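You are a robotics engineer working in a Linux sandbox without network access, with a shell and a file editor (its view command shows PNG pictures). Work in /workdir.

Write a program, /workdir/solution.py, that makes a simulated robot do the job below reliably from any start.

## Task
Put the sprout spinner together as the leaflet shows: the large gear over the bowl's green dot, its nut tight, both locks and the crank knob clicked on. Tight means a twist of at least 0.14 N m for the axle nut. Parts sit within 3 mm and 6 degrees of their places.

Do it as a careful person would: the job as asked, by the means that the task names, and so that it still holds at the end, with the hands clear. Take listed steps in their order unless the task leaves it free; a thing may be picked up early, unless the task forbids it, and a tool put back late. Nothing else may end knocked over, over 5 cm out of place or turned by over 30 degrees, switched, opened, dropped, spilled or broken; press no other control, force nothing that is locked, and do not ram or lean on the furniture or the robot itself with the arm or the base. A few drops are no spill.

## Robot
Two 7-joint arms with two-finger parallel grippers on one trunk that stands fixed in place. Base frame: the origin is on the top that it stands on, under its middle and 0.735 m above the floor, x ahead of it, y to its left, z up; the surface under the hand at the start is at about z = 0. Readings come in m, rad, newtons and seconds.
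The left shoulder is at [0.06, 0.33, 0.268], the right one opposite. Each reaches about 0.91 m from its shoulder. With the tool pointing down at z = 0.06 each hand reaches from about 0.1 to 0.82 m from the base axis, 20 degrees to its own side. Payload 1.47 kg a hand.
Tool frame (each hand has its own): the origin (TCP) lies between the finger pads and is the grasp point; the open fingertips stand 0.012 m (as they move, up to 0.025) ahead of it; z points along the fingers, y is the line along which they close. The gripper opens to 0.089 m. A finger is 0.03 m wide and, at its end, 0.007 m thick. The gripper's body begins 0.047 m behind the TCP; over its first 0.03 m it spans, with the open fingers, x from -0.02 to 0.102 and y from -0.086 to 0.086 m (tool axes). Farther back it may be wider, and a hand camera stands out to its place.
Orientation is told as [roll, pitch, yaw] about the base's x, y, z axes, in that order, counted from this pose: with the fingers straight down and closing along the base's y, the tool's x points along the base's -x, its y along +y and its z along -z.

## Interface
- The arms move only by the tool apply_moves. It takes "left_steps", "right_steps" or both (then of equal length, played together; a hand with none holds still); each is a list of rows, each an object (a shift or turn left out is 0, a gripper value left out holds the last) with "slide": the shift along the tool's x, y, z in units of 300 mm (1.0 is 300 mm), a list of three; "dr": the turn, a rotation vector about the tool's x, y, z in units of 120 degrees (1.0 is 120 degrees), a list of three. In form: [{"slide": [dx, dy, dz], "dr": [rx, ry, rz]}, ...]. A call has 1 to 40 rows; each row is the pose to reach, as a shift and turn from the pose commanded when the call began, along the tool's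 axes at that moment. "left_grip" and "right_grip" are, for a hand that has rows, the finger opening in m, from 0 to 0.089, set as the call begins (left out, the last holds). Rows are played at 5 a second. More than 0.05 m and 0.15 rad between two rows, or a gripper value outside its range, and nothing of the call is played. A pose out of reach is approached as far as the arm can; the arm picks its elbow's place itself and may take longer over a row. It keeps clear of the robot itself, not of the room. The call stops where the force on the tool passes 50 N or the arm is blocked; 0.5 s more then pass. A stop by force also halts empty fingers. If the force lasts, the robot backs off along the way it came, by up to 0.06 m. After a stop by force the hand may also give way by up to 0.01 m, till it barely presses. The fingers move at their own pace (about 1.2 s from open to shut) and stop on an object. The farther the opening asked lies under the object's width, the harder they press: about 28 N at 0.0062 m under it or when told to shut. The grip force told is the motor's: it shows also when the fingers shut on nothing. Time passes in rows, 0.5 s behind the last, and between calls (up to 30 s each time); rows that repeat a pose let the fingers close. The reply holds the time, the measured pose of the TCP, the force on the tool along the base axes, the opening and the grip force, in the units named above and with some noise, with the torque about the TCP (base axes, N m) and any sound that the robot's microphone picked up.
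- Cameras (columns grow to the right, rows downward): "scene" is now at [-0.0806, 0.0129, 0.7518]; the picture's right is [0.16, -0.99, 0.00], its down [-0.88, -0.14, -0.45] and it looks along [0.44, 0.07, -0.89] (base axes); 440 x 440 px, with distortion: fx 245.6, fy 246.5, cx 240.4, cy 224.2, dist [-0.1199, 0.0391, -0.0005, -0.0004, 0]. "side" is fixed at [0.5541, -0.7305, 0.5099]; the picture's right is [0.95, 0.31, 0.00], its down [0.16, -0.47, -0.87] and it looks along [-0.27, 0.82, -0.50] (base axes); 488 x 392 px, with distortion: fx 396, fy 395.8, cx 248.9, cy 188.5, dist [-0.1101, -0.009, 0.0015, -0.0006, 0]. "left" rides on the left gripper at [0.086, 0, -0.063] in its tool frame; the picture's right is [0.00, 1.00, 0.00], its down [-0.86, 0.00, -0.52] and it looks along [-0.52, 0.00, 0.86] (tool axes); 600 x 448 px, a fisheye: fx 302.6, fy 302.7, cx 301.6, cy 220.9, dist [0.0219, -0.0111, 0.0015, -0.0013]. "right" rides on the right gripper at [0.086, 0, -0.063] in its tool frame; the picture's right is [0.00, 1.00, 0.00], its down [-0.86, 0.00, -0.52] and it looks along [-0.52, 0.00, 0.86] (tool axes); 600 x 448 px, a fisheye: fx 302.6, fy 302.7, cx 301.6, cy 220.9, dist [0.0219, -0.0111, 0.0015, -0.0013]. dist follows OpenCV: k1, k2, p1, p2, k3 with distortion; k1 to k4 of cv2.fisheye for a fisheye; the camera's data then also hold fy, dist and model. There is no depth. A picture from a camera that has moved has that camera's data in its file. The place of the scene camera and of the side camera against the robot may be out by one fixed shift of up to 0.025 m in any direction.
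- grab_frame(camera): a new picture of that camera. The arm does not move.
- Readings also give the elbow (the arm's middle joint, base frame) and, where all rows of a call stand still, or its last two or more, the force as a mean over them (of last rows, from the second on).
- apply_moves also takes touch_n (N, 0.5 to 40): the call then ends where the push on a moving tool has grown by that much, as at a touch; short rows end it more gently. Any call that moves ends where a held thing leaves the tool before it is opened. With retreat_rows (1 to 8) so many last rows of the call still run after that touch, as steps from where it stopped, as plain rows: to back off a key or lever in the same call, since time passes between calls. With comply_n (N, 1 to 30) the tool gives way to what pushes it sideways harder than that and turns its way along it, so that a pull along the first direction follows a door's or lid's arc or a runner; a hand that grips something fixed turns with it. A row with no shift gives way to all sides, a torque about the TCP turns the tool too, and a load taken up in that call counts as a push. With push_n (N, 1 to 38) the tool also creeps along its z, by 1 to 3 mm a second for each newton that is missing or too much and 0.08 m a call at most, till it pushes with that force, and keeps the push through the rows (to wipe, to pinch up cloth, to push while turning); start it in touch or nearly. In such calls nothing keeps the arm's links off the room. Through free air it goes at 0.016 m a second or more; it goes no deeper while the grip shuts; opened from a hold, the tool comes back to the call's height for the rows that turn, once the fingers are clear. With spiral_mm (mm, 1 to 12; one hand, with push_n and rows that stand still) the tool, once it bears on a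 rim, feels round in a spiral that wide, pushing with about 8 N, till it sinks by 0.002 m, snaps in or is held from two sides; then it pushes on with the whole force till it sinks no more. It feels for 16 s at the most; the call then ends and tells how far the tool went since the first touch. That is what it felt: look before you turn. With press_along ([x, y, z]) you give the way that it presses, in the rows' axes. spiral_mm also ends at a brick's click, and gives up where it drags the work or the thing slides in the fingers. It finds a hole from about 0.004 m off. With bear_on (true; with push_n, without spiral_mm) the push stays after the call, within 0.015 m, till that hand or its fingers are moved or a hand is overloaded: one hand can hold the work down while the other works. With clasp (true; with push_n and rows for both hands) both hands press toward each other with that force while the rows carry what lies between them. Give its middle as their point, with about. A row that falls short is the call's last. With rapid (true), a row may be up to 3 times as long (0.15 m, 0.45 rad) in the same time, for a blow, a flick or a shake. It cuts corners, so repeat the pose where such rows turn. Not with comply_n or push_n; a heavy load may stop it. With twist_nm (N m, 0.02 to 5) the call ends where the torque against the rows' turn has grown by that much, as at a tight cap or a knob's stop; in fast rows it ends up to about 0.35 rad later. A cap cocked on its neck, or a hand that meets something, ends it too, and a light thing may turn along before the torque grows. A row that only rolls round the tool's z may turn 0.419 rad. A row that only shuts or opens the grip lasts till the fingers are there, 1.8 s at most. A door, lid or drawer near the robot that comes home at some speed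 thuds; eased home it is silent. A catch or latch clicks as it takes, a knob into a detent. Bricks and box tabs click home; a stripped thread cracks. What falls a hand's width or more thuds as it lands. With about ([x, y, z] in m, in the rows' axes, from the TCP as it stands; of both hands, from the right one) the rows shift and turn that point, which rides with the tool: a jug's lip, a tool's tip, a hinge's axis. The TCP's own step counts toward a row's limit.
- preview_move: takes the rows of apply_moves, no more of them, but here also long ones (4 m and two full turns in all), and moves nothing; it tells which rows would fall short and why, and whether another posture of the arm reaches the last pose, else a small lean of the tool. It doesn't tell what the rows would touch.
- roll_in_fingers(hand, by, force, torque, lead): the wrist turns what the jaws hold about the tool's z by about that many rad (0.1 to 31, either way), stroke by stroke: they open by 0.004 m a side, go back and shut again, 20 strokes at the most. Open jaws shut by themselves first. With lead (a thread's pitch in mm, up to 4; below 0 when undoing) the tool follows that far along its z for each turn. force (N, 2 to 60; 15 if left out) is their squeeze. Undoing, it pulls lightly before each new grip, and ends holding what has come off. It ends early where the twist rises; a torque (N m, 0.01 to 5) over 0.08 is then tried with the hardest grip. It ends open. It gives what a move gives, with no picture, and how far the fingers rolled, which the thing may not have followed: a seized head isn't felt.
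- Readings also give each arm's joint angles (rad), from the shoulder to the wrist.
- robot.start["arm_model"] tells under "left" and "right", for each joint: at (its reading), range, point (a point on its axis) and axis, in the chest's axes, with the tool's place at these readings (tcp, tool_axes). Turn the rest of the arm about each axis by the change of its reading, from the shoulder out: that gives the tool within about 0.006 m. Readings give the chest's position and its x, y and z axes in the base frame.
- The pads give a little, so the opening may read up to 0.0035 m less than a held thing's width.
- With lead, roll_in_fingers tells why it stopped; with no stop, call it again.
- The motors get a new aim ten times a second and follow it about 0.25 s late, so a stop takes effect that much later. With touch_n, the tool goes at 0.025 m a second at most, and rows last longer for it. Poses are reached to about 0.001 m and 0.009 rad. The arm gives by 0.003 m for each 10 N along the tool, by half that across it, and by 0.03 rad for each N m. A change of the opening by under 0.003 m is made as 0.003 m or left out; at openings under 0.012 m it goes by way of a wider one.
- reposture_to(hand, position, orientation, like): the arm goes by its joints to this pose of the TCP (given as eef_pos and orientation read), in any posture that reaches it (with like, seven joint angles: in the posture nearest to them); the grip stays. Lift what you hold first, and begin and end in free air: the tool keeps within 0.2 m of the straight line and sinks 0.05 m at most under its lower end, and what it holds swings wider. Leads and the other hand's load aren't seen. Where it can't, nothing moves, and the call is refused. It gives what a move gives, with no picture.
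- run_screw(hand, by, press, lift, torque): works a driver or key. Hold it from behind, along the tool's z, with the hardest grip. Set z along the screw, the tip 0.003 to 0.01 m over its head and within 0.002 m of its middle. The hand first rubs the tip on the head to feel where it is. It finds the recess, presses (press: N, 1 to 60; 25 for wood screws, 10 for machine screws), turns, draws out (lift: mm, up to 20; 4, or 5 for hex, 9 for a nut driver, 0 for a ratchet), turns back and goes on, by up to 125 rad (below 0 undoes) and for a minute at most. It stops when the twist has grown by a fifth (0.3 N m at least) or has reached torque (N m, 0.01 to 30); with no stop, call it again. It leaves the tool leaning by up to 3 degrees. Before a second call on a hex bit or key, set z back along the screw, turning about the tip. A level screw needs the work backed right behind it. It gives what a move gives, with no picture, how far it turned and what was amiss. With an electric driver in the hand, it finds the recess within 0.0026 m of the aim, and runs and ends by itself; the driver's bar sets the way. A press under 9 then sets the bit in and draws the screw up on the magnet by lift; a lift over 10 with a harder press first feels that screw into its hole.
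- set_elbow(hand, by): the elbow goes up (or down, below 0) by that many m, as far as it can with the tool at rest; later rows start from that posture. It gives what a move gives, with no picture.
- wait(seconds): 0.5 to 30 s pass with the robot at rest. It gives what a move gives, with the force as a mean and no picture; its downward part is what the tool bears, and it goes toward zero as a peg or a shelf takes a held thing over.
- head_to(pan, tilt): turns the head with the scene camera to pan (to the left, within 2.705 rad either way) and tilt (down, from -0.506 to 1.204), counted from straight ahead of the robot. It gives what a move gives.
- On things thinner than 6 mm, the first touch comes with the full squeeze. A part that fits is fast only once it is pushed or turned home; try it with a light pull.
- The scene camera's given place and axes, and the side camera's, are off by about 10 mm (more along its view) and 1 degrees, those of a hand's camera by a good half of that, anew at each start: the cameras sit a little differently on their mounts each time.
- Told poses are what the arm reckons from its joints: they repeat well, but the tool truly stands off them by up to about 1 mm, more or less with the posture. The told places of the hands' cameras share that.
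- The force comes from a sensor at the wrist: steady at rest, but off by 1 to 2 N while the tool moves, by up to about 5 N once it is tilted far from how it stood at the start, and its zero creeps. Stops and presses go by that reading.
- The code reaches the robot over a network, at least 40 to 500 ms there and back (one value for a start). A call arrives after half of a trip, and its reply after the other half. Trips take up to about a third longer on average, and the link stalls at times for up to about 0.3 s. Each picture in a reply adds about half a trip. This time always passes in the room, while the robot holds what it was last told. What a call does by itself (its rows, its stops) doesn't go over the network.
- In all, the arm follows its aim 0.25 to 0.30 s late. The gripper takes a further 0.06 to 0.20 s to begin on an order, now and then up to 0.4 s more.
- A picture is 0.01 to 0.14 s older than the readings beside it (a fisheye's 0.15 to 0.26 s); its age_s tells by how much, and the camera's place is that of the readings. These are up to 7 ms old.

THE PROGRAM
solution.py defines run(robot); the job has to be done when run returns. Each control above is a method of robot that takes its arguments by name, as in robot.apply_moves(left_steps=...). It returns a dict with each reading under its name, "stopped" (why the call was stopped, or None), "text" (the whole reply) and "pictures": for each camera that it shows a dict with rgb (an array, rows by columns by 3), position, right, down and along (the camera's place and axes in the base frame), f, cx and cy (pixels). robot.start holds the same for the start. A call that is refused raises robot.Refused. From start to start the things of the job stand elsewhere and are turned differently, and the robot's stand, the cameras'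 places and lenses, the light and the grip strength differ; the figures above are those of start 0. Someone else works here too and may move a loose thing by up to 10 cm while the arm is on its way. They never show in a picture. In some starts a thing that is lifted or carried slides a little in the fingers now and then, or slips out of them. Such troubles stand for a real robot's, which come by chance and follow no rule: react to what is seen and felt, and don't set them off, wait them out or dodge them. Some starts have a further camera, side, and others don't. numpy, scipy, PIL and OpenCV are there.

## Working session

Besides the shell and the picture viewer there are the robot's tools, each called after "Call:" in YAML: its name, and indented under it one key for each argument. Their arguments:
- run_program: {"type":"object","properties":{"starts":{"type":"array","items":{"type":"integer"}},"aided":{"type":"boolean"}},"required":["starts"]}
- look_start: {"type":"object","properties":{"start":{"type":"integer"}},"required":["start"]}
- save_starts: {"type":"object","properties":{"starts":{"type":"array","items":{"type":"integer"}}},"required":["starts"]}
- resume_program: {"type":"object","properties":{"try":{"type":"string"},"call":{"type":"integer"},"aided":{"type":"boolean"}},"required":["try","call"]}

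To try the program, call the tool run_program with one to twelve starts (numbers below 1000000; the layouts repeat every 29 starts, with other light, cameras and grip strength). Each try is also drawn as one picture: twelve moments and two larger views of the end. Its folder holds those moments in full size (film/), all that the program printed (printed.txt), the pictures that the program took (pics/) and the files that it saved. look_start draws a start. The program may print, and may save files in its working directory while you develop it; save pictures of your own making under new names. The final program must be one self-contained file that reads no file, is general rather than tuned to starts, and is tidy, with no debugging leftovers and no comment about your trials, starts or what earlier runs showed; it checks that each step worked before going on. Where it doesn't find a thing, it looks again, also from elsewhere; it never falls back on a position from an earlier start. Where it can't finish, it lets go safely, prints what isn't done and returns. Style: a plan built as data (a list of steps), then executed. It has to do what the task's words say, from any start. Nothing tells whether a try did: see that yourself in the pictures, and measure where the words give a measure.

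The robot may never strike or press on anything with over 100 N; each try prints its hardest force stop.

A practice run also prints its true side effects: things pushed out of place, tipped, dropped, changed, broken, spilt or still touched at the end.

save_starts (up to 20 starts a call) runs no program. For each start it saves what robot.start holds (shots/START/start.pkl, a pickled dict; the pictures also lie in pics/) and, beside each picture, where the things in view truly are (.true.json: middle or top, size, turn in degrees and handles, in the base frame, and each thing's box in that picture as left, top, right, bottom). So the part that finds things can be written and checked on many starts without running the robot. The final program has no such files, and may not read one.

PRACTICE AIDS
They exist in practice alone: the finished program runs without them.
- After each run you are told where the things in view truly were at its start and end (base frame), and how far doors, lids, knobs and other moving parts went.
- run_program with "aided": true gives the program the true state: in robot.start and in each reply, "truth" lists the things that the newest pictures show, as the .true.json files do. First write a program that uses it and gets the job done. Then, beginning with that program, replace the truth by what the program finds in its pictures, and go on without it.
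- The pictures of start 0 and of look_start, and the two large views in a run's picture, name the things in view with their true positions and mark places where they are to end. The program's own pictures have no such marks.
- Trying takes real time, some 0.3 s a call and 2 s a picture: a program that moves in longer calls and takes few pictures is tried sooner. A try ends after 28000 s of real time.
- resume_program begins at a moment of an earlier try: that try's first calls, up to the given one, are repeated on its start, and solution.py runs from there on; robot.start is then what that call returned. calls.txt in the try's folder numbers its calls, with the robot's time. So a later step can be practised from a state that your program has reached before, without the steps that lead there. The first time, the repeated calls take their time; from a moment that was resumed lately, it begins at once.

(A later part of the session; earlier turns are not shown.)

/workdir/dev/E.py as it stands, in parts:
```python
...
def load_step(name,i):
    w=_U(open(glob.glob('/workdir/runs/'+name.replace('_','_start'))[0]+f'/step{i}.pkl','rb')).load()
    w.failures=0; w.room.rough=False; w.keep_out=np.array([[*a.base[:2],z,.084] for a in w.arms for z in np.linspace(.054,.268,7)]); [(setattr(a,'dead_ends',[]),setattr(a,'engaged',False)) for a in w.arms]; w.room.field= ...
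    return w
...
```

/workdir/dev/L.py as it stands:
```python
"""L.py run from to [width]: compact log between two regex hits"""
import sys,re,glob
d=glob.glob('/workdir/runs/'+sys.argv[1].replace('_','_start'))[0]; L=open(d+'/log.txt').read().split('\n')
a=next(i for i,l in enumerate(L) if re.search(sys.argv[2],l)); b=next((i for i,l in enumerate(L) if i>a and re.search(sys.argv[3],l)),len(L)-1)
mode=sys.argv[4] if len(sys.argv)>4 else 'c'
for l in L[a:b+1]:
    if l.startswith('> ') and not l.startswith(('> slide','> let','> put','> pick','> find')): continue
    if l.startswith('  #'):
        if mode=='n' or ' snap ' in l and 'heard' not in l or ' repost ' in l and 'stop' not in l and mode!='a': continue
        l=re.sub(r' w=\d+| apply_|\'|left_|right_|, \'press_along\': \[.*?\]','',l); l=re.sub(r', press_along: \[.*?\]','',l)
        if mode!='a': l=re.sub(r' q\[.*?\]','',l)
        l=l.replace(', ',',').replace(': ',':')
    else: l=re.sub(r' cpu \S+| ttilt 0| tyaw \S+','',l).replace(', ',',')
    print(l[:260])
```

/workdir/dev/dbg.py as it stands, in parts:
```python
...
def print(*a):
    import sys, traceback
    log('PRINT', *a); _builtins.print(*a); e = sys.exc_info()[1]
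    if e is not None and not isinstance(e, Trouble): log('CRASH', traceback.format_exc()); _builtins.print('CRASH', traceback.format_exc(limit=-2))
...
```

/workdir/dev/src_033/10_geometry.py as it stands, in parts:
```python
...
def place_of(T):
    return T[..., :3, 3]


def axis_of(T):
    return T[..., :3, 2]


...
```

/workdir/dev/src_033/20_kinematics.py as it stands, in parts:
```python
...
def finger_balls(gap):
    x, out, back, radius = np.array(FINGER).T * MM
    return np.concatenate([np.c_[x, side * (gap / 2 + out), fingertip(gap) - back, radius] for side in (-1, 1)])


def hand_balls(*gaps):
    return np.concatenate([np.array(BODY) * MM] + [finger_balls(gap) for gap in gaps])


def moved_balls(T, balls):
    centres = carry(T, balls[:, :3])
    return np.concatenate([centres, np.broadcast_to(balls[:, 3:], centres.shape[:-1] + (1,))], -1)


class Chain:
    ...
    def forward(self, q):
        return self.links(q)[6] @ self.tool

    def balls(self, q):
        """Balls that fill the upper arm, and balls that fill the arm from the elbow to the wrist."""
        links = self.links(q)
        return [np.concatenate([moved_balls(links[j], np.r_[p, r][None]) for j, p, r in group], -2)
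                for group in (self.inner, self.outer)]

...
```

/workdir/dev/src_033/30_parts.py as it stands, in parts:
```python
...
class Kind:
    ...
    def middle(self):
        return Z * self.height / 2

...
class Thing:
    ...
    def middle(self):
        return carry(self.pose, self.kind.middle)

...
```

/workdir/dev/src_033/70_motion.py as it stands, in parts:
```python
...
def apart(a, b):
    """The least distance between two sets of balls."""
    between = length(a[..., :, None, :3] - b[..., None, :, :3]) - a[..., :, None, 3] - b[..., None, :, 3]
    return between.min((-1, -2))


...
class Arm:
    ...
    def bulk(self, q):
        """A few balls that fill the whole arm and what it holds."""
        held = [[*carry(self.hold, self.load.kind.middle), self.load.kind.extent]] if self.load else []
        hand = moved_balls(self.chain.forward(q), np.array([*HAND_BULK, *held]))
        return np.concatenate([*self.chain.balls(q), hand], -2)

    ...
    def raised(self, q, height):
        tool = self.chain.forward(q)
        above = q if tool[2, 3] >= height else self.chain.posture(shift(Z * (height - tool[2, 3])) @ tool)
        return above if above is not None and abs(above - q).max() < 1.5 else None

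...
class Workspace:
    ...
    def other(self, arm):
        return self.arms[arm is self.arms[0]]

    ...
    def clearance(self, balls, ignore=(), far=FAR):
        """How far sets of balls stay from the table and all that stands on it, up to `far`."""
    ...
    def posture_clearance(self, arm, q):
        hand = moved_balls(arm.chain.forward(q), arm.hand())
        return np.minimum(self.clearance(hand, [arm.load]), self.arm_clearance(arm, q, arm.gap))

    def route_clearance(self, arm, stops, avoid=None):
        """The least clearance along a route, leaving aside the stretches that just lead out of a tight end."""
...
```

```bash
cd /workdir; cat dev/src/20_kinematics.py; cat dev/src/75_grips.py; cat dev/E.py
```

```text
# ---------------------------------------------------------------- the robot's shape and kinematics

FINGERS_DOWN = np.diag([-1.0, 1.0, -1.0])
WIDEST = 0.0888
PAD_HALF_WIDTH, PAD_LENGTH = 15 * MM, 32 * MM
JOINT_MARGINS = np.array([0.08, 0.08, 0.08, 0.04, 0.08, 0.08, 0.15])

# Balls that fill a finger: x, outward from the pad, back from the tip, radius (mm).
FINGER = [(x, out, 0.2, 0.2) for x in (-14.8, 14.8) for out in (0.8, 6.8)]
FINGER += [(x, 3.5, back, 3.5) for back in (3.5, 11) for x in (-11.5, -6, 0, 6, 11.5)]
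FINGER += [(x, 6, back, 6) for back in (21, 29, 37) for x in (-9, 0, 9)]
FINGER += [(x, *ball) for ball in ((9, 45, 9), (17, 55, 10), (26, 65, 11), (30, 75, 12)) for x in (-9, 9)]
# Balls that fill the gripper's body, its plug and its camera: x, y, z in the tool frame, radius (mm).
BODY = [(0, y, -76, 26) for y in (-30, 0, 30)] + [(0, y, z, 38) for y in (-22, 22) for z in (-110, -140)]
BODY += [(0, 0, -175, 46), (0, 0, -215, 48), (0, 0, -255, 50), (50, 0, -100, 18)]
BODY += [(-47, y, z, 15) for y in (-8, 8) for z in (-89, -108)]
BODY += [(x, y, z, 14) for x in (78, 94) for y in (-10, 10) for z in (-66, -88)]
HAND_BULK = np.array([(0, 0, -20, 65), (30, 0, -85, 90), (0, 0, -170, 60), (0, 0, -240, 60)]) * MM


def fingertip(gap):
    """How far the tips stand ahead of the TCP: the fingers swing on links as they open."""
    return math.sqrt(0.055 ** 2 - (gap / 2 - 0.009) ** 2) - 0.0297


def finger_balls(gap):
    x, out, back, radius = np.array(FINGER).T * MM
    return np.concatenate([np.c_[x, side * (gap / 2 + out), fingertip(gap) - back, radius] for side in (-1, 1)])


def hand_balls(*gaps):
    return np.concatenate([np.array(BODY) * MM] + [finger_balls(gap) for gap in gaps])


def moved_balls(T, balls):
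    centres = carry(T, balls[:, :3])
    return np.concatenate([centres, np.broadcast_to(balls[:, 3:], centres.shape[:-1] + (1,))], -1)


class Chain:
    """Kinematics of one arm. The inverse keeps the elbow upright over the line from shoulder to wrist."""

    def __init__(self, model, chest, axes):
        axes = np.array(axes)
        self.low, self.high = np.array(model['range']).T
        self.low[5] = 0  # The arm finds no way back from a wrist bent the other way.
        self.point = np.array(chest) + np.array(model['point']) @ axes
        self.axis = unit(np.array(model['axis']) @ axes)
        self.tool = pose(Rotation.from_matrix((np.array(model['tool_axes']) @ axes).T).as_matrix(),
                         np.array(chest) + np.array(model['tcp']) @ axes)
        to_zero = np.array(self.links(-np.array(model['at'])))
        self.point = apply(to_zero[:, :3, :3], self.point) + place_of(to_zero)
        self.axis, self.tool = apply(to_zero[:, :3, :3], self.axis), to_zero[6] @ self.tool
        self.shoulder, _, upper, elbow, wrist, _, _ = self.point
        fore = wrist + dot(elbow - wrist, self.axis[4]) * self.axis[4]
        self.column = np.array([[*self.shoulder[:2], z, 0.058] for z in np.linspace(0.03, self.shoulder[2], 7)])
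        self.keep_out = np.array([[*self.shoulder[:2], z, 0.084] for z in np.linspace(0.054, self.shoulder[2], 7)])
        out = self.axis[1] * np.sign(self.axis[1] @ self.shoulder)
        self.inner = [(1, self.shoulder + t * (upper - self.shoulder) - aside * out, 0.06)
                      for t, aside in ((0, 0), (0, 0.07), (0.3, 0.06), (0.45, 0), (0.7, 0))]
        self.outer = [(2, elbow + aside * out, 0.05) for aside in (-0.052, 0, 0.052)]
        self.outer += [(2, self.shoulder + 0.85 * (upper - self.shoulder) - 0.02 * out, 0.055)]
        self.outer += [(3, (elbow + fore) / 2 + 0.15 * (wrist - fore) + 0.065 * out, 0.04)]
        self.outer += [(3, fore + t * (wrist - fore) + aside * out, 0.055)
                       for t, aside in ((0.3, 0.035), (0.35, 0), (0.6, 0), (0.8, 0))]
        self.outer += [(4, wrist + aside * out, 0.05) for aside in (-0.02, 0.04)]

    def links(self, q):
        """For postures q, each link's motion away from the zero posture."""
        motions = [about(self.point[j], spin(self.axis[j], q[..., j])) for j in range(7)]
        return list(itertools.accumulate(motions, np.matmul))

    def forward(self, q):
        return self.links(q)[6] @ self.tool

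    def balls(self, q):
        """Balls that fill the upper arm, and balls that fill the arm from the elbow to the wrist."""
        links = self.links(q)
        return [np.concatenate([moved_balls(links[j], np.r_[p, r][None]) for j, p, r in group], -2)
                for group in (self.inner, self.outer)]

    def solve(self, tools, q7):
        """The postures that bring the wrist to its place for given last joints, and by how much each is askew."""
        a, (S, _, _, E, W, _, G) = self.axis, self.point
        hand = tools @ inverse(self.tool) @ about(G, spin(a[6], -q7))
        reach, pitch_axis, roll_axis = carry(hand, W) - S, hand[..., :3, :3] @ a[5], hand[..., :3, :3] @ a[6]
        with np.errstate(invalid='ignore'):
            bend = np.arccos((dot(reach, reach) - dot(W - E, W - E) - dot(E - S, E - S))
                             / (2 * length(W - E) * length(E - S)))
        q4 = angle_about(a[3], W - E, E - S) % (2 * math.pi) + bend
        q1 = angle_about(a[0], E - S, reach)
        q2 = angle_about(a[1], turn(a[3], q4) @ (W - E) + E - S, apply(turn(a[0], -q1), reach))
        to_forearm = turn(a[3], -q4) @ turn(a[1], -q2) @ turn(a[0], -q1)
        pitch_axis, roll_axis = apply(to_forearm, pitch_axis), apply(to_forearm, roll_axis)
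        q5 = angle_about(a[4], a[5], pitch_axis)
        q6 = angle_about(a[5], a[6], apply(turn(a[4], -q5), roll_axis))
        return np.stack(np.broadcast_arrays(q1, q2, 0, q4, q5, q6, q7), -1), pitch_axis @ a[4]

    def strain(self, q):
        """How awkward postures are: wrist twisted, arm stretched, joints near their ends. Infinite out of range."""
        room = np.minimum(q - self.low, self.high - q)
        strain = 0.3 * q[..., 4] ** 2 + 3 * ramp(q[..., 3], 1.0, 0.4) ** 2 + 2 * (ramp(room, 0.35, 0) ** 2).sum(-1)
        return np.where((room > JOINT_MARGINS).all(-1) & (abs(q[..., 4]) < 2), strain, np.inf)

    def postures(self, tools):
        """The easiest posture for each tool pose; NaN where there is none."""
        q7 = np.linspace(self.low[6], self.high[6], 33)
        askew = self.solve(tools[:, None], q7)[1]
        which, at = np.nonzero(askew[:, :-1] * askew[:, 1:] < 0)
        before, after = askew[which, at], askew[which, at + 1]
        found, askew = self.solve(tools[which], q7[at] + (q7[1] - q7[0]) * before / (before - after))
        strain, best = np.where(abs(askew) < 0.01, self.strain(found), np.inf), np.full((len(tools), 7), np.nan)
        for i in np.argsort(-strain):
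            if np.isfinite(strain[i]):
                best[which[i]] = found[i]
        return best

    def posture(self, tool):
        q = self.postures(tool[None])[0]
        return q if np.isfinite(q).all() else None
# ---------------------------------------------------------------- planning grips

BACK_OFF, LIFT = 0.065, 0.05
RELAY_COST, TOPPLING_COST, SPARE_BAND_COST = 4.0, 2.0, 3.0


def leaning_grips(kind, band, lean):
    """The best grips with the tool at one lean to the part's axis, for several heights of the fingertips above what
    the part stands or lies on, and with an upright tool also a little to either side. Each is a tool pose in the part's
    frame and a cost for how poorly it holds."""
    contact = np.linspace([*band.at, band.z[0]], [*band.at, band.z[1]], 41) * MM
    tip, R = fingertip(band.shut), turn(Y, lean) @ FINGERS_DOWN
    aside, depth = np.array(list(itertools.product(np.arange(-14, 14.1), np.arange(0, 12, 0.5)))).T * MM
    tools = pose(R, contact[20] - apply(R, aside[:, None] * X + (tip - depth)[:, None] * Z))
    x, _, z = np.moveaxis(carry(inverse(tools), contact), -1, 0)
    inset = np.min([PAD_HALF_WIDTH - abs(x), tip - z, z - tip + PAD_LENGTH], 0)
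    held = ramp(inset, 0, 5 * MM).mean(1) * length(contact[-1] - contact[0])
    cost = np.where(held > 1.2 * MM, 7 * MM / (held + 1e-9), np.inf) + 25 * abs(aside)
    way_in = np.concatenate([finger_balls(band.ajar) - [0, 0, back, 0] for back in np.linspace(0, BACK_OFF, 9)])
    closing = finger_balls(band.shut + 2.4 * MM)
    for balls, least, good in ((closing, 0.3, 1.1), (way_in, 1, 2.5), (np.array(BODY) * MM, 8, 15)):
        cost += tightness((kind.distance(carry(tools, balls[:, :3])) - balls[:, 3]).min(1), least * MM, good * MM)
    corners = carry(tools, np.array([[side * PAD_HALF_WIDTH, 0, tip] for side in (-1, 1)]))
    standing = (corners[..., 2] if math.cos(lean) > 0 else kind.height - corners[..., 2]).min(1)
    lying = kind.radius - (corners[..., 0] * np.sign(R[0, 2])).max(1)
    limits = [(standing > a * MM) & (lying > b * MM) for a in (-np.inf, 1.6, 2.6, 4.5) for b in (-np.inf, 1.6, 3, 5)]
    limits += [side * aside > 4.5 * MM for side in (-1, 1) if lean == 0]
    choices = [np.where(limit, cost, np.inf) for limit in limits]
    return [(tools[i], cost[i]) for i in sorted({choice.argmin() for choice in choices if np.isfinite(choice.min())})]


@functools.cache
def grips(kind, band):
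    leans = np.arange(-180, 180, 15) if kind.small else np.arange(-52.5, 53, 7.5)
    leans = np.r_[leans, leans + 180] if kind is LARGE_GEAR else leans
    tools, costs = map(np.array, zip(*(grip for lean in leans for grip in leaning_grips(kind, band, lean * DEG))))
    if kind.eared:
        return np.concatenate([tools, about(np.r_[band.at, 0] * MM, spin(Z, math.pi)) @ tools]), np.tile(costs, 2)
    return tools, costs + SPARE_BAND_COST * kind.bands.index(band)


def alike(kind, T):
    """The poses of a part that are as good as this one for taking hold of it."""
    if kind is LARGE_GEAR:
        return T @ spin(Z, circle(kind.teeth))
    return T[None] if kind.eared else squared(T) @ spin(Z, circle(24 if abs(T[2, 2]) > 0.5 else 72))


def hand_cost(space, thing, band, tools):
    """A cost for how little room a hand has to shut on a thing at these tool poses, and to come and go."""
    fingers = np.concatenate([finger_balls(band.shut), finger_balls(band.ajar)])
    way_in = np.concatenate([finger_balls(band.ajar)[::2] - [0, 0, back, 0] for back in (0.012, 0.03, BACK_OFF)])
    body = np.concatenate([np.array(BODY) * MM - [0, 0, back, 0] for back in (0, BACK_OFF)])

    def over_table(poses):
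        balls = np.concatenate([finger_balls(band.ajar), body[:len(BODY)]])
        return np.where((poses[:, 2, :3] @ balls[:, :3].T + poses[:, 2, 3:] > balls[:, 3]).all(1), 0, np.inf)

    def room_for(balls, least, good):
        return lambda poses: space.tightness(space.clearance(moved_balls(poses, balls), [thing], good), least, good)

    return screened(tools, over_table, room_for(body, 8 * MM, 22 * MM), room_for(fingers, MM, 3 * MM),
                    room_for(way_in, 2 * MM, 6 * MM))


def arm_cost(space, arm, band, tools, detours):
    """A cost for how hard it is for an arm to be at these tool poses, and to go from there to each of their detours."""
    def cramp(gap):
        return lambda q: 2 * space.tightness(space.arm_clearance(arm, q, gap), LEAST_CLEARANCE, 0.04)

    q = arm.chain.postures(tools)
    cost = screened(q, arm.chain.strain, cramp(band.ajar))
    for detour in detours:
        possible = np.isfinite(cost)
        if possible.any():
            there = arm.chain.postures(detour(tools[possible]))
            jump = np.where(abs(there - q[possible]).max(1) < 1.2, 0, np.inf)
            cost[possible] += jump + 0.3 * screened(there, arm.chain.strain, cramp(band.shut))
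    return cost + space.misgivings(arm, backed(tools))


def backed(tools):
    return tools @ shift(-BACK_OFF * Z)


@dataclass
class Site:
    """A pose in which a part is to be taken or put down.

    `lift` is how far straight above it the part is carried, `sweep` how far it is turned to and fro there, and
    `upright` whether the tool has to be along the part's axis. A part that topples when let go ends at `after`.
    """
    pose: np.ndarray
    lift: float = LIFT
    sweep: float = 0.0
    upright: bool = False
    after: np.ndarray = None

    def costs(self, space, thing, band, arms, tools):
        """For each of the arms, a cost for holding the thing here by a band at each of these tool poses."""
        turns = [about(place_of(self.pose), spin(Z, side * self.sweep)) for side in (-1, 1) if self.sweep]

        def along_axis(poses):
            if not self.upright:
                return 0.6 * np.arccos(np.clip(-poses[:, 2, 2], -1, 1))
            off = length(carry(inverse(poses), place_of(self.pose) + np.outer([0, 0.04], Z))[..., :2]).max(1)
            return np.where(off < 3 * MM, 0, np.inf)

        def room_when(motion):
            return lambda poses: hand_cost(space, thing, band, motion @ poses) / (1 + len(turns))

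        hand = screened(tools, along_axis, *map(room_when, [pose(), *turns])) + TOPPLING_COST * (self.after is not None)
        detours = [backed] + [motion.__matmul__ for motion in [shift(self.lift * Z), *turns]]
        costs, possible = np.tile(hand, (len(arms), 1)), np.isfinite(hand)
        for arm, cost in zip(arms, costs):
            cost[possible] += arm_cost(space, arm, band, tools[possible], detours) if possible.any() else 0
        return costs

    def table(self, space, thing):
        """For each arm and each of the part's grips, the least cost here and the tool pose that has it."""
        tables = []
        for band in thing.kind.bands:
            tools = alike(thing.kind, self.pose)[:, None] @ grips(thing.kind, band)[0]
            costs = self.costs(space, thing, band, space.arms, tools.reshape(-1, 4, 4)).reshape(2, *tools.shape[:2])
            tables.append((costs.min(1), tools[costs.argmin(1), np.arange(tools.shape[1])]))
        return [np.concatenate(column, 1) for column in zip(*tables)]


def free_spots(space, thing):
    """Level places with room for a thing and the hand round it: one near it, and one that both arms reach well."""
    places = GROUND[(abs(GROUND[..., 0] - 0.32) < 0.14) & (abs(GROUND[..., 1]) < 0.6)]
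    places = places[abs(board_distance(space.boards, places)) > thing.kind.extent + 0.012]
    room = np.min([space.room.distance(places + 0.02 * Z)] + [
        length((places - other.middle)[:, :2]) - other.kind.extent
        for other in space.parts + space.fixtures[1:] if other is not thing], 0) - thing.kind.extent
    reach = np.array([abs(length(places - arm.base) - 0.38) for arm in space.arms])
    spots = []
    for remoteness in (reach.min(0) + 0.5 * length(places - thing.middle), reach.max(0)):
        cost = 0.25 * tightness(room, 0.015, 0.08) + remoteness
        if np.isfinite(cost.min(initial=np.inf)):
            spots.append(places[cost.argmin()])
    return [spot + ground_at(space.boards, spot) * Z for spot in spots]


def resting_sites(space, thing):
    """Ways to put a thing down for a new grip: upright, aslant and, if it is far over, so that it topples back."""
    kind, sites = thing.kind, []
    ways = [(0, 0, yaw) for yaw in circle(8 if kind.eared else 1) if kind is not KNOB]
    tilts = [(tilt, tilt) for tilt in kind.lying[:1] if kind.small or tilt_of(thing.pose) > math.pi / 2]
    tilts += [kind.toppling] * bool(tilt_of(thing.pose) > kind.toppling[0] * DEG)
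    ways += [(*pair, azimuth) for pair in tilts for azimuth in circle(8)]
    for spot, (*pair, azimuth) in itertools.product(free_spots(space, thing), ways):
        before, after = (resting_pose(kind, attitude(tilt * DEG, azimuth), spot * [1, 1, 0], spot[2]) for tilt in pair)
        sites.append(Site(before, after=after if pair[0] != pair[1] else None))
    return sites


def present_site(space, thing):
    """The site where a thing is now, with a lift that takes it clear of the spinner if it is on or in that."""
    return Site(thing.pose, max(0.135 - thing.bottom, 0.03) if space.on_spinner(thing) else LIFT)


def next_move(space, thing, seat):
    """The first move of the cheapest way to the seat: the arm, its band and tool pose, and the site to go to."""
    bands, hold_cost = zip(*((band, cost) for band in thing.kind.bands for cost in grips(thing.kind, band)[1]))
    (here, tools), there = present_site(space, thing).table(space, thing), seat.table(space, thing)[0] + hold_cost
    sites, onward = [seat], [there]
    if (here + there).min() > RELAY_COST + there.min() + 2:
        rests = resting_sites(space, thing)
        puts = np.array([site.table(space, thing)[0] for site in rests]).reshape(-1, *there.shape)
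        takes = np.array([put if site.after is None else Site(site.after).table(space, thing)[0]
                          for site, put in zip(rests, puts)]).reshape(puts.shape)
        to_go = (takes + there).min((1, 2)) + RELAY_COST
        between = (takes[:, None] + hold_cost + puts).min((2, 3)) + RELAY_COST
        for _ in range(2):
            to_go = np.minimum(to_go, (between + to_go).min(1, initial=np.inf))
        sites, onward = sites + rests, onward + list(puts + hold_cost + to_go[:, None, None])
    total = here + np.array(onward)
    if not np.isfinite(total.min()):
        raise Trouble(f'no grip on the {thing.kind.name} leads to its seat')
    site, arm, grip = np.unravel_index(total.argmin(), total.shape)
    return space.arms[arm], bands[grip], tools[arm, grip], sites[site]
"""Replay of runs made with dbg.py."""
from D import *
import re as _re
BY={k.name:k for k in PARTS}
TN={'bowl': 'spinner bowl', 'basket': 'spinner basket', 'drive disc': 'drive disc', 'lid': 'spinner lid', 'small gear': 'small gear','large gear': 'large gear', 'lock': 'lid lock', 'nut': 'axle nut', 'knob': 'black crank knob'}
class Try:
    def __init__(s,name):
        d=s.dir=glob.glob('/workdir/runs/'+name.replace('_','_start'))[0]; s.name=name
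        s.st=pickle.load(open(d+'/start.pkl' if os.path.exists(d+'/start.pkl') else f'/workdir/shots/{name.split("_")[1]}/start.pkl','rb'))
        s.w=w=Workspace(FakeRobot(s.st)); s.arms={a.name:a for a in w.arms}; s.log=open(d+'/log.txt').read(); s.cache={}
        s.calls=[(int(n),c,t.strip()) for n,c,t in _re.findall(r'#(\d+) snap (\w+) ?(.*)',s.log)]
        for h,a in s.arms.items(): View(s.st['pictures'][h],a.camera,w.start_balls).learn_cast(WORK_STRIP)
        for h,m in _re.findall(r'> calibrate (?:bowl )?(\w+)(?:(?!> calibrate).)*?< calibrate cpu \S+ (\[.*?\])',s.log,_re.S): s.arms[h].camera.mount=twist(np.array(eval(m))/1000)
        o=_re.findall(r'< calibrate_cameras cpu \S+ (\[.*?\])',s.log)
        if o: w.arms[0].camera.offset=np.array(eval(o[-1]))/1000; w.arms[1].camera.offset=-w.arms[0].camera.offset
        s.survey=s.views('photograph_table')[:5]
        for v in s.survey: v.learn_cast(WORK_STRIP)
        w.overview=s.survey
    def view(s,k):
        if k not in s.cache:
            x=pickle.load(open(f'{s.dir}/v{k:04d}.pkl','rb')); s.w.link.reading=x['read']; a=s.arms[x['cam']]; v=View(x['pic'],a.camera,s.w.robot_balls())
            v.truth,v.tag,v.cam,v.k,v.tool,v.state=x['truth'],x['tag'],x['cam'],k,a.tool,x.get('state'); s.cache[k]=v
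        return s.cache[k]
    def views(s,tag,cam=None): return [s.view(k) for k,c,t in s.calls if t.startswith(tag) and cam in (None,c)]
    def restore(s,v):
        """Puts the workspace into the state that it had when the view was taken."""
        st=v.state; w=s.w; w.parts=[Thing(BY[k],T) for k,T in st['parts']]; w.mounted=[w.parts[i] for i in st['mounted']]
        w.boards=[Thing(Kind('board','board',(rod(0,10,.5,core=c),)),T) for c,T in st['boards']]
        w.link.reading=pickle.load(open(f'{s.dir}/v{v.k:04d}.pkl','rb'))['read']
        for t,f in zip(w.parts,st.get('fallen',[])): t.fallen=f
        for a,(i,h) in zip(w.arms,st['loads']): a.load,a.hold=(w.parts[i] if i is not None else None),h; a.band=a.load and a.load.kind.bands[0]
        return w
def true_of(v,kind,near=np.zeros(3)):
    c=[t for t in v.truth or [] if t['name']==TN[kind.name]]; return min(c,key=lambda t:length(t['centre']-near)) if c else None
def true_pose(v,kind,near=np.zeros(3)):
    t=true_of(v,kind,near); return pose(turn(Z,t['yaw']*DEG),[*t['centre'][:2],t['foot_top_z'][0]])
def cmap(v,name): return cv2.cvtColor(np.uint8(255*v.colour(name)*(.5+.5*v.seen)),cv2.COLOR_GRAY2BGR)
class _U(pickle.Unpickler):
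    def persistent_load(s,i): return FakeRobot(None) if i=='robot' else next(k for k in (*PARTS,POLE,FLANGE,BOARD) if k.name==i)
    def find_class(s,m,n): return globals()[n] if n in ('Workspace','Link','Arm','Chain','Camera','Thing','Kind','Solid','Room','View','Band') else super().find_class(m,n)
def load_step(name,i):
    w=_U(open(glob.glob('/workdir/runs/'+name.replace('_','_start'))[0]+f'/step{i}.pkl','rb')).load()
    w.failures=0; w.room.rough=False; w.keep_out=np.array([[*a.base[:2],z,.084] for a in w.arms for z in np.linspace(.054,.268,7)]); [(setattr(a,'dead_ends',[]),setattr(a,'engaged',False)) for a in w.arms]; w.room.field=(ndimage.distance_transform_edt(w.room.heights[...,None]<=np.arange(0,TALLEST+.2,CELL))-.5)*CELL
    return w
def calls(name):
    f=open(glob.glob('/workdir/runs/'+name.replace('_','_start'))[0]+'/calls.pkl','rb'); o={}
    while True:
        try: x=pickle.load(f); o[x[0]]=x[1:]
        except EOFError: return o
```

```bash
cd /workdir; python dev/L.py 033_150 "take the hands" "ZZZZ" a | cut -c1-260 | head -80; cat dev/resume.py; cat dev/worsen.py
```

```text
=== STEP 15 take the hands clear call 144 t=1217
PRINT take the hands clear: the right hand finds no way from the spinner
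PRINT take the hands clear: the right hand finds no way from the spinner
PRINT take the hands clear: the right hand finds no way from the spinner
  #145 t=1240.3 repost {hand:right} p[-161.1,-102.9,144.1] F[-0.1,1.0,1.1] M[-0.16,0.1,-0.09] gap 30.4 q[2.48,0.12,0.28,2.28,-0.58,1.5,0.05]
  #146 t=1241.5 repost {hand:right} p[-418.5,-235.2,365.5] F[-0.7,0.6,0.8] M[-0.13,-0.08,-0.02] gap 30.4 q[2.87,-0.12,0.29,1.89,-0.52,1.26,0.1]
  #147 REFUSED reposture_to {hand:right} it found no way there; nothing moved
PRINT take the hands clear: the robot finds no way for the right arm
=== END t=1242 wall 1207

RESUME = ('/workdir/runs/032_start150/step13.pkl', 13, 16)
def worsen(space, seat):
    find_spinner(space); lid = space.mounted_part(LID)
    ways = np.linspace(0.02, 0.12, 6)[:, None, None] * heading(circle(12))
    bowls = moved_balls(shift(ways + (BOARD_TOP + MM) * Z) @ space.mounted_part(BOWL).pose, BOWL.skin)
    ways = ways[np.minimum.accumulate(space.clearance(bowls, space.mounted)) > 8 * MM]
    ways = ways[np.argsort(length(ways) + 1e-4 * ways[:, 0])]
    bad = [w for w in ways if w[0] < -0.01 and not np.isfinite(seat_cost(space, seat, w))]
    others = [w for w in ways if 0.035 < length(w) < 0.045]
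    log('WORSEN', len(ways), len(bad), np.round(lid.middle, 3))
    for way in bad + others:
        try: arm, band, tool, site = next_move(space, lid, Site(shift(way) @ lid.pose))
        except Trouble: continue
        log('WORSEN way', np.round(way * 1000), 'bad' if any(way is w for w in bad) else 'other')
        take_hold(space, lid, arm, band, tool); start = arm.tool
        arm.feel_to(shift(way + 3 * MM * unit(way)) @ start, 2 * MM, SLIDING_FORCE)
        move_spinner(space, shift(place_of(arm.tool - start)) @ lid.pose); let_go(space, arm); find_spinner(space)
        return
PLAN.insert(next(i for i, s in enumerate(PLAN) if s.text.startswith('slide')), Step('worsen', worsen, (NUT_SEAT,)))
```

```bash
cd /workdir; python dev/L.py 033_150 "STEP 14" "STEP 15" a | cut -c1-220 | tail -45; cat > dev/t130.py <<'E'
from E import *
for nm in ('033_150','032_154'):
    w=load_step(nm,15)
    print(nm, 'bowl', w.mounted[0].middle.round(3), [ (t.kind.name,t.middle.round(3)) for t in w.mounted[-2:]])
    for a in w.arms:
        ball=np.array([[*w.mounted[0].middle,0.16]])
        print(a.name,a.q.round(2),place_of(a.tool).round(3),axis_of(a.tool).round(2),'gap',a.gap,'apart',apart(a.bulk(a.q),ball).round(3),'clear',w.posture_clearance(a,a.q[None]).round(3))
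        q=a.q[None]; (inner,outer),tool=a.chain.balls(q),a.chain.forward(q); hand,f=moved_balls(tool,hand_balls(a.gap)[::2]),moved_balls(tool,finger_balls(a.gap))
        o=w.other(a).chain; sh=np.r_[o.column,[[*o.shoulder,.08]]]
        print('  ',w.clearance(outer,[]),apart(outer,sh),apart(hand,sh),apart(hand,a.chain.column),apart(hand,inner),apart(f,w.keep_out), 'hand',w.clearance(hand))
        for h in (.15,.18,.25,.33):
            r=a.raised(a.q,h); print('  raised',h,None if r is None else (r.round(2),w.posture_clearance(a,r[None]).round(3),w.route_clearance(a,[a.q,r]).round(3)))
E
cd dev; python t130.py
```

```text
   refine q 0.65 seen 0.84 large gear mid[216.4,-216.4,96.1] tilt 0.2 yaw 139.9 ERR[-0.5,-0.4,-1.4]
   marks [1.100000023841858,1.1399999856948853,4.809999942779541]
< find_crank_pin large gear mid[216.4,-216.4,96.1] tilt 0.0 yaw 139.9 ERR[-0.6,-0.4,-1.4]
  #111 t=1155.8 repost {hand:right} p[289.7,6.8,180.3] F[0.1,1.2,0.7] M[-0.17,-0.05,0.07] gap 88.3 q[0.66,0.04,0.06,2.17,0.49,1.25,-2.3]
  #112 t=1156.9 repost {hand:right} p[289.3,6.8,77.3] F[0.0,1.3,1.0] M[-0.17,-0.09,0.07] gap 88.3 q[0.66,0.23,0.09,2.25,0.55,1.0,-2.42]
< best_nearby q 0.66 knob mid[252.3,15.4,19.5] tilt 90.0 yaw 45.5 ERR[-1.7,-1.6,-0.5] ttilt 90
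  #114 t=1158.6 repost {hand:right} p[290.4,7.0,250.7] F[-0.3,1.1,0.8] M[-0.14,-0.09,0.05] gap 88.3 q[0.62,-0.04,0.09,2.05,0.47,1.43,-2.22]
  #115 t=1160.9 repost {hand:right} p[480.3,-328.3,359.3] F[-0.3,1.0,1.1] M[-0.14,-0.05,0.0] gap 88.3 q[0.03,-0.19,-0.02,1.87,-0.0,1.46,-2.42]
  #116 t=1163.5 repost {hand:left} p[261.5,23.5,87.2] F[1.1,-0.1,-0.3] M[0.0,0.15,-0.03] gap 89.0 q[0.83,-0.08,0.05,2.6,0.44,0.67,1.22]
< best_nearby q 0.61 knob mid[252.5,15.5,19.5] tilt 90.0 yaw 45.1 ERR[-1.5,-1.5,-0.5] ttilt 90
< locate knob mid[252.5,15.5,19.5] tilt 90.0 yaw 45.1 ERR[-1.5,-1.5,-0.5] ttilt 90
< next_move right a-90 u-0 d5.0 t5 SEAT
> pick_up knob right
  #118 t=1167.2 {steps:1,grip:0.031} p[480.9,-329.9,360.4] F[-0.1,1.3,1.0] M[-0.18,-0.02,0.0] gap 30.4 q[0.02,-0.19,-0.02,1.86,-0.0,1.47,-2.42]
  #119 t=1169.8 repost {hand:left} p[479.6,328.8,360.2] F[0.8,0.2,-0.1] M[-0.02,0.09,0.0] gap 89.0 q[-0.0,-0.2,0.0,1.87,0.0,1.46,1.22]
  #120 t=1171.8 repost {hand:right} p[255.2,28.7,180.4] F[0.1,1.1,1.2] M[-0.14,0.03,-0.02] gap 30.4 q[1.05,-0.13,0.06,2.32,-0.1,0.98,-2.76]
  #121 t=1172.9 repost {hand:right} p[255.0,28.6,104.5] F[-0.5,1.3,1.1] M[-0.17,-0.06,0.0] gap 30.4 q[1.04,0.01,0.06,2.41,-0.12,0.75,-2.73]
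  #123 t=1176.0 {steps:12,touch_n:6} p[258.8,25.2,52.1] F[0.0,1.2,1.1] M[-0.17,0.01,0.0] gap 30.4 q[1.02,0.14,0.06,2.45,-0.16,0.59,-2.7]
  #124 t=1178.1 {steps:8,touch_n:6} p[259.5,25.1,39.4] F[-0.1,1.2,1.1] M[-0.16,0.0,-0.01] gap 30.4 q[1.03,0.17,0.06,2.45,-0.19,0.55,-2.68]
  #125 t=1179.1 {steps:2} p[258.3,24.5,39.6] F[0.1,1.1,0.9] M[-0.16,0.01,0.0] gap 30.4 q[1.02,0.17,0.06,2.46,-0.18,0.55,-2.7]
  #126 t=1180.1 {steps:2} p[259.6,25.0,39.2] F[0.0,1.1,1.3] M[-0.14,0.0,0.0] gap 30.4 q[1.02,0.17,0.06,2.45,-0.18,0.55,-2.7]
  #127 t=1181.3 {steps:1,grip:0.0} p[259.7,24.9,39.1] F[0.0,0.9,1.0] M[-0.12,0.01,0.0] gap 18.9 q[1.02,0.17,0.06,2.45,-0.18,0.55,-2.69]
  #128 t=1182.5 {steps:3,touch_n:12} p[259.8,25.1,47.2] F[-0.1,1.0,0.9] M[-0.12,0.0,-0.01] gap 18.9 q[1.02,0.15,0.06,2.45,-0.18,0.57,-2.7]
  #129 t=1185.0 {steps:10,touch_n:12} p[259.0,25.0,89.7] F[-0.1,1.1,0.9] M[-0.14,-0.02,-0.01] gap 18.9 q[1.01,0.04,0.08,2.43,-0.14,0.71,-2.73]
< pick_up q 0.63 seen 1.00 knob mid[251.6,15.6,70.2] tilt 90.5 yaw 45.0 ERR[-2.4,-1.4,50.2] ttilt 90
  #130 t=1189.1 repost {hand:right} p[351.3,-190.4,322.9] F[0.1,1.0,1.2] M[-0.13,0.13,-0.08] gap 18.9 q[0.54,-1.03,0.09,2.76,-0.35,0.87,-2.14]
  #131 t=1190.9 repost {hand:right} p[232.9,-171.3,261.4] F[-0.1,0.9,1.1] M[-0.1,0.09,-0.06] gap 18.9 q[1.39,-1.11,0.06,2.88,-0.67,1.43,-1.28]
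  #132 t=1192.7 repost {hand:right} p[203.5,-165.8,304.0] F[-0.3,0.5,1.6] M[-0.09,0.21,-0.07] gap 18.9 q[2.22,-1.19,0.04,2.99,-1.0,1.98,-0.44]
  #133 t=1194.7 repost {hand:right} p[178.7,-197.1,187.9] F[-0.1,1.5,1.4] M[-0.01,0.2,-0.2] gap 18.9 q[2.15,-0.08,0.09,2.92,-0.75,1.8,-0.21]
< check_hold q 0.50 seen 0.52 far 0.51 change [-0.3,0.0,0.5,0.0,0.0,-0.0] knob mid[197.0,-200.6,177.3] tilt 0.1 yaw -5.0 ERR[-1.0,0.4,-0.7]
< check_spinner True q 0.38 seen 0.19 lid mid[265.1,-213.9,100.8] tilt 0.0 yaw -87.0 ERR[0.1,-0.9,0.8]
> slide_on knob right
  #135 t=1195.8 {steps:2} p[178.9,-196.0,188.0] F[-0.3,1.3,1.2] M[-0.01,0.17,-0.17] gap 18.9 q[2.15,-0.08,0.08,2.92,-0.75,1.8,-0.21]
  #136 t=1198.4 {steps:10,touch_n:6} p[179.1,-197.2,147.5] F[-0.2,1.6,1.0] M[-0.02,0.14,-0.21] gap 18.9 q[2.12,0.13,0.08,2.88,-0.77,1.68,-0.09]
  #137 t=1199.4 {steps:2} p[179.0,-197.1,147.6] F[-0.1,1.6,1.2] M[-0.01,0.16,-0.2] gap 18.9 q[2.12,0.13,0.08,2.88,-0.77,1.68,-0.09]
  #138 t=1201.3 {steps:18,touch_n:3} p[179.2,-196.8,143.1] F[-0.2,1.3,1.2] M[-0.01,0.16,-0.15] gap 18.9 q[2.12,0.16,0.08,2.88,-0.77,1.66,-0.07] stopped in row 7 (right hand):the force on the tool changed by as much as wa
  #139 t=1203.1 {steps:6,push_n:5.2} p[179.2,-196.9,143.0] F[-0.8,1.5,5.2] M[-0.02,0.15,-0.18] gap 18.9 q[2.12,0.16,0.08,2.87,-0.77,1.66,-0.06]
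  #140 t=1208.1 {steps:6,push_n:11.2,spiral_mm:4} p[177.7,-196.3,131.1] F[-0.4,1.5,3.1] M[-0.01,0.16,-0.18] gap 18.9 q[2.11,0.26,0.08,2.84,-0.78,1.65,-0.01] the right tool went since the first touch:[-0.0014,0.0007,-0.01
  #141 t=1209.9 {steps:6,push_n:5.2} p[177.7,-196.3,131.0] F[-0.7,1.6,5.7] M[-0.02,0.14,-0.19] gap 18.9 q[2.11,0.26,0.08,2.84,-0.78,1.65,-0.01]
< slide_on True short -0.5 off [-0.2,0.5]
  #142 t=1211.7 {steps:6,push_n:15.2} p[177.5,-195.9,129.8] F[-3.6,2.0,14.6] M[-0.05,0.09,-0.17] gap 18.9 q[2.11,0.28,0.08,2.83,-0.78,1.65,0.0] heard:snap
> let_go right
  #143 t=1213.7 {steps:1,grip:0.031} p[177.4,-195.8,130.0] F[-0.4,1.2,1.3] M[-0.01,0.17,-0.14] gap 30.4 q[2.11,0.28,0.08,2.83,-0.78,1.65,-0.0]
  #144 t=1217.1 {steps:14,touch_n:12} p[113.6,-184.9,125.3] F[0.1,1.0,1.1] M[0.0,0.14,-0.12] gap 30.4 q[2.18,0.36,0.18,2.67,-0.62,1.74,-0.01]
=== STEP 15 take the hands clear call 144 t=1217
033_150 bowl [ 0.265 -0.214  0.043] [('nut', array([ 0.217, -0.217,  0.118])), ('knob', array([ 0.197, -0.2  ,  0.12 ]))]
left [-0.   -0.2   0.    1.87  0.    1.46  1.22] [0.48  0.329 0.36 ] [ 0. -0. -1.] gap 0.0888 apart 0.343 clear [0.03]
   [0.04] [0.547] [0.665] [0.309] [0.301] [0.283] hand [0.03]
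  raised 0.15 (array([-0.  , -0.2 ,  0.  ,  1.87,  0.  ,  1.46,  1.22]), array([0.03]), np.float64(0.08))
  raised 0.18 (array([-0.  , -0.2 ,  0.  ,  1.87,  0.  ,  1.46,  1.22]), array([0.03]), np.float64(0.08))
  raised 0.25 (array([-0.  , -0.2 ,  0.  ,  1.87,  0.  ,  1.46,  1.22]), array([0.03]), np.float64(0.08))
  raised 0.33 (array([-0.  , -0.2 ,  0.  ,  1.87,  0.  ,  1.46,  1.22]), array([0.03]), np.float64(0.08))
right [ 2.18  0.36  0.18  2.67 -0.62  1.74 -0.01] [ 0.113 -0.185  0.125] [ 0.98 -0.18  0.03] gap 0.0304 apart -0.033 clear [0.011]
   [0.011] [0.347] [0.38] [0.041] [0.102] [0.013] hand [0.014]
  raised 0.15 (array([ 2.39,  0.25,  0.  ,  2.7 , -0.59,  1.76, -0.1 ]), array([0.023]), np.float64(0.08))
  raised 0.18 (array([ 2.4 ,  0.12,  0.  ,  2.72, -0.59,  1.85, -0.16]), array([0.024]), np.float64(0.08))
  raised 0.25 (array([ 2.44, -0.14,  0.  ,  2.73, -0.61,  2.07, -0.3 ]), array([0.023]), np.float64(0.08))
  raised 0.33 (array([ 2.48, -0.37,  0.  ,  2.67, -0.69,  2.32, -0.49]), array([0.035]), np.float64(0.035))
032_154 bowl [ 0.261 -0.208  0.043] [('nut', array([ 0.213, -0.205,  0.118])), ('knob', array([ 0.192, -0.192,  0.12 ]))]
left [-0.   -0.31  0.    1.38  0.    2.07  1.06] [0.36  0.33  0.549] [ 0.  0. -1.] gap 0.0887 apart 0.337 clear [0.044]
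   [0.05] [0.547] [0.676] [0.307] [0.257] [0.281] hand [0.044]
  raised 0.15 (array([-0.  , -0.31,  0.  ,  1.38,  0.  ,  2.07,  1.06]), array([0.044]), np.float64(0.08))
  raised 0.18 (array([-0.  , -0.31,  0.  ,  1.38,  0.  ,  2.07,  1.06]), array([0.044]), np.float64(0.08))
  raised 0.25 (array([-0.  , -0.31,  0.  ,  1.38,  0.  ,  2.07,  1.06]), array([0.044]), np.float64(0.08))
  raised 0.33 (array([-0.  , -0.31,  0.  ,  1.38,  0.  ,  2.07,  1.06]), array([0.044]), np.float64(0.08))
right [ 2.33  0.3   0.17  2.74 -0.64  1.7  -0.02] [ 0.109 -0.186  0.128] [ 1.   -0.02  0.02] gap 0.0844 apart -0.032 clear [-0.011]
   [0.042] [0.387] [0.372] [0.006] [0.079] [-0.021] hand [0.019]
  raised 0.15 (array([ 2.52,  0.19,  0.  ,  2.77, -0.61,  1.73, -0.1 ]), array([-0.011]), np.float64(0.08))
  raised 0.18 (array([ 2.54,  0.06,  0.  ,  2.79, -0.61,  1.83, -0.16]), array([-0.011]), np.float64(0.08))
  raised 0.25 (array([ 2.58, -0.22,  0.  ,  2.8 , -0.63,  2.06, -0.32]), array([-0.011]), np.float64(0.08))
  raised 0.33 (array([ 2.63, -0.46,  0.  ,  2.73, -0.7 ,  2.32, -0.52]), array([0.005]), np.float64(0.002))
```

```bash
cd /workdir/dev; cat t40.py; cat src/60_room.py; sed -n 1,60p src/30_parts.py | grep -n "POLE" ; grep -n "POLE" src/*.py
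```

```text
exec(open('/workdir/dev/S.py').read())
from mock import Mock
import traceback
G=globals()
BYNAME={k.name:k for k in PARTS}
class M(Mock):
    def apply_moves(s,**k):
        r=Mock.apply_moves(s,**k); r['stopped']=None
        for h in s.c:
            if k.get(h+'_grip')==0: r[h+'_finger_gap']=s.width
        return r
    def reposture_to(s,**k): r=Mock.reposture_to(s,**k); r['stopped']=None; return r
    def grab_frame(s,camera): return Mock.grab_frame(s,camera)
def world(n):
    d=pickle.load(open(f'/tmp/world_{n}.pkl','rb')); m=M(G,d['st']); w=Workspace(m)
    w.parts=[Thing(BYNAME[k],T) for k,T in d['parts']]; w.boards=[Thing(Kind('board','board',(rod(0,10,.5,core=c),)),T) for c,T in d['boards']]
    w.room=Room.__new__(Room); w.room.rough=False; w.room.heights,w.room.table=d['heights'],d['table']
    w.room.field=(ndimage.distance_transform_edt(d['heights'][...,None]<=np.arange(0,TALLEST+.2,CELL))-.5)*CELL
    w.mounted=[next(t for t in w.parts if t.kind is BOWL)]
    return m,w
class FV:
    def __init__(s,arm): s.eye=place_of(arm.tool@arm.lens)
Workspace.snap=lambda w,arm: FV(arm)
def view_of(space,thing,view): return view
def locate(space,thing):
    if getattr(thing,'after',None) is not None: thing.pose,thing.after=thing.after,None
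    if getattr(thing,'put',0): thing.pose=shift(Z*(ground_at(space.boards,thing.middle)-thing.bottom))@thing.pose
    look_twice(space,thing)
pd=put_down
def put_down(space,arm,site): arm.load.put=1; arm.load.after=site.after; pd(space,arm,site)
def fit(kind,T,*a,**k): return Fit(T,.5,1)
def slide_on(arm,seat,target): arm.go(target@inverse(arm.hold)); return True
def secure(space): pass
def refine(kind,T,*a,**k): return Fit(T,.5,1)
def mark_evidence(*a): return None,np.array([0,1,3.])
def inspect(space,thing,seat): look_twice(space,thing); return True
def lean(kind,G): return f'{math.atan2(-(G[:3,2]@np.cross(G[:3,1],Z)),-G[2,2])/DEG:.0f}'
nm=next_move
def next_move(space,thing,seat):
    t0=time.time(); arm,band,tool,site=nm(space,thing,seat); space.link.robot.width=band.shut; g=inverse(thing.pose)@tool; k=thing.kind
    c=carry(inverse(g),np.array([*band.at,np.mean(band.z)])*MM)
    OUT.append(f"{k.name[:5]}:{arm.name[0]}{'*'*k.bands.index(band)} a{lean(k,g)} u{c[0]*1000:.0f} d{(fingertip(band.shut)-c[2])*1000:.0f} t{tilt_of(tool@spin(X,math.pi))/DEG:.0f}"+('' if site is seat else f' RELAY{tilt_of(site.pose)/DEG:.0f}')+(f' [{time.time()-t0:.0f}s]' if time.time()-t0>3 else ''))
    return arm,band,tool,site
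tr=Workspace.travel
def travel(s,arm,target,then=()):
    try: tr(s,arm,target,then)
    except Trouble as e:
        goal=arm.chain.posture(target)
        if goal is not None and os.environ.get('V'):
            print('travel failed',e,OUT[-1:],'load',arm.load and arm.load.kind.name,arm.q.round(2),goal.round(2),'ends',s.posture_clearance(arm,np.array([arm.q,goal])))
            print('  routes',np.array([s.route_clearance(arm,st)*1000 for st in arm.routes(goal)]).round().astype(int))
        raise
Workspace.travel=travel
if __name__=='__main__':
  for n in map(int,sys.argv[1:]):
    m,w=world(n); OUT=[]; t0=time.time()
    for t in w.parts:
        if os.environ.get('FLIP') and t.kind in (SMALL_GEAR,LARGE_GEAR):
            t.pose=resting_pose(t.kind,attitude((180 if t.kind.small else -168.5)*DEG,n),t.middle*[1,1,0],ground_at(w.boards,t.middle))
    for step in [s for s in PLAN if s.action is mount]:
        seat=copy.copy(step.arguments[0]); up=seat.finish is screw_tight
        for w.failures in range(5):
            try:
                fin=seat.finish; s2=Seat(seat.kind,seat.host,seat.at,seat.heights,rest,seat.sweep,seat.travel)
                object.__setattr__(s2,'site',seat.site); mount(w,s2); break
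            except Trouble as e:
                OUT.append(f'!!{e}'); recover(w)
        else: break
    print(n,f'sim {m.r["time"]:.0f} cpu {time.time()-t0:.0f}',' | '.join(OUT), 'setbacks',len(w.setbacks))
# ---------------------------------------------------------------- the room

CELL = 0.01
CORNER = np.array([-0.5, -1.2, 0])
GROUND = np.moveaxis(np.indices((140, 240, 1))[..., 0], 0, -1) * CELL + CORNER
WORK_STRIP = GROUND[(abs(GROUND[..., 0] - 0.3) < 0.2) & (abs(GROUND[..., 1]) < 0.7)]
ROBOT_HALF_WIDTH = 0.465
TALLEST = 0.29
OUTSKIRTS = 0.515
FAR = 0.08

FLANGE = Kind('flange', 'white', (rod(0, 14, 67),))
POLE = Kind('pole', 'black', (rod(0, 130, 50), rod(50, 130, 1, core=(110, 28)), rod(130, 800, 35, 120, at=(-20, 0))))
POLE_BALLS = np.array([(0, 0, z, 50) for z in range(10, 400, 40)] + [(x, 0, 90, 48) for x in (-90, -45, 45, 90)]) * MM


def cell_of(points):
    return (points - CORNER) / CELL


def bare_ground(view, things):
    """For each cell of the ground, whether the view has it in sight, and whether it shows table or a known thing.

    Once the boards are known, their colour counts for nothing elsewhere.
    """
    known = sum(view.silhouette(thing.kind.solids + thing.kind.metal, thing.pose, 6) for thing in things) > 0
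    bare, uv = view.colour('wood' if any(thing.kind is BOARD for thing in things) else 'bare'), view.project(GROUND)
    seen = sample(view.seen, uv) > 0.99
    return seen, seen & (sample(np.maximum(bare, known), uv) > 0.4)


def main_patches(mask):
    patches, _ = ndimage.label(mask)
    sizes = np.bincount(patches.ravel())
    return mask & (sizes > 0.2 * sizes[1:].max(initial=0))[patches]


class Room:
    """What stands on and round the table besides the known things, carved out along the lines of sight to bare table.

    Nothing is carved off what stands on the far side, which may lean over as a leaflet does. Walls are taken to rise
    wherever the table ends. The first chart is rough, and each later one adds to the last.
    """

    def __init__(self, views, things, earlier=None):
        self.rough = earlier is None
        seen, bare = zip(*(bare_ground(view, things) for view in views))
        table = ndimage.binary_opening(ndimage.binary_closing(2 * np.sum(bare, 0) > np.sum(seen, 0)), iterations=2)
        self.table = main_patches(table & (GROUND[..., 0] > 0.05))
        if not self.table.any():
            raise Trouble('the table is not in view')
        raised = ndimage.binary_opening(~self.table & (GROUND[..., 0] > 0.14), np.ones((5, 5)))
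        heights = TALLEST * ndimage.binary_dilation(raised, mask=~self.table, iterations=3)
        for view, mask in zip(views, bare):
            landings = (mask & self.table).astype(np.float32)
            for z in np.arange(0.02, min(TALLEST, view.eye[2] - 0.05), 0.02):
                landing = view.eye + (GROUND + z * Z - view.eye) * view.eye[2] / (view.eye[2] - z)
                clear = (sample(landings, cell_of(landing)[..., 1::-1]) > 0.99) & (GROUND[..., 0] < OUTSKIRTS)
                heights = np.where(clear, np.minimum(heights, z), heights)
        heights = ndimage.grey_closing(ndimage.grey_opening(heights, 2), 3)
        self.heights = np.where(self.within_walls(0.04 if self.rough else 0.01), heights, 1.0)
        if earlier and not earlier.rough:
            self.table, self.heights = self.table | earlier.table, np.minimum(self.heights, earlier.heights)
        levels = np.arange(0, TALLEST + 0.2, CELL)
        self.field = (ndimage.distance_transform_edt(self.heights[..., None] <= levels) - 0.5) * CELL

    def within_walls(self, margin):
        x, y = GROUND[..., 0], GROUND[..., 1]
        corners = cv2.convexHull(np.int32(np.argwhere(self.table)[:, ::-1]))
        hull = cv2.fillConvexPoly(np.zeros(x.shape, np.uint8), corners, 1)
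        hull[x[:, 0] < 0.35] = hull[abs(x[:, 0] - 0.25) < 0.1].any(0)
        return (cv2.erode(hull, disk(margin / CELL)) > 0) | (abs(y) < ROBOT_HALF_WIDTH) & (x < 0.5)

    def distance(self, points):
        return ndimage.map_coordinates(self.field, np.moveaxis(cell_of(points), -1, 0), order=1, mode='nearest')

    def admits(self, kind, place):
        """False where a part would be in or behind something on the far side, and can only be a picture of one."""
        return place[0] - kind.radius / 2 < OUTSKIRTS or self.distance(place[None])[0] > 0.01
src/60_room.py:13:POLE = Kind('pole', 'black', (rod(0, 130, 50), rod(50, 130, 1, core=(110, 28)), rod(130, 800, 35, 120, at=(-20, 0))))
src/60_room.py:14:POLE_BALLS = np.array([(0, 0, z, 50) for z in range(10, 400, 40)] + [(x, 0, 90, 48) for x in (-90, -45, 45, 90)]) * MM
src/70_motion.py:214:        self.fixtures = [Thing(POLE, pose())] + [Thing(FLANGE, shift(arm.base)) for arm in self.arms]
src/70_motion.py:245:        return np.concatenate([self.columns, POLE_BALLS] + [group for arm in self.arms for group in (
```

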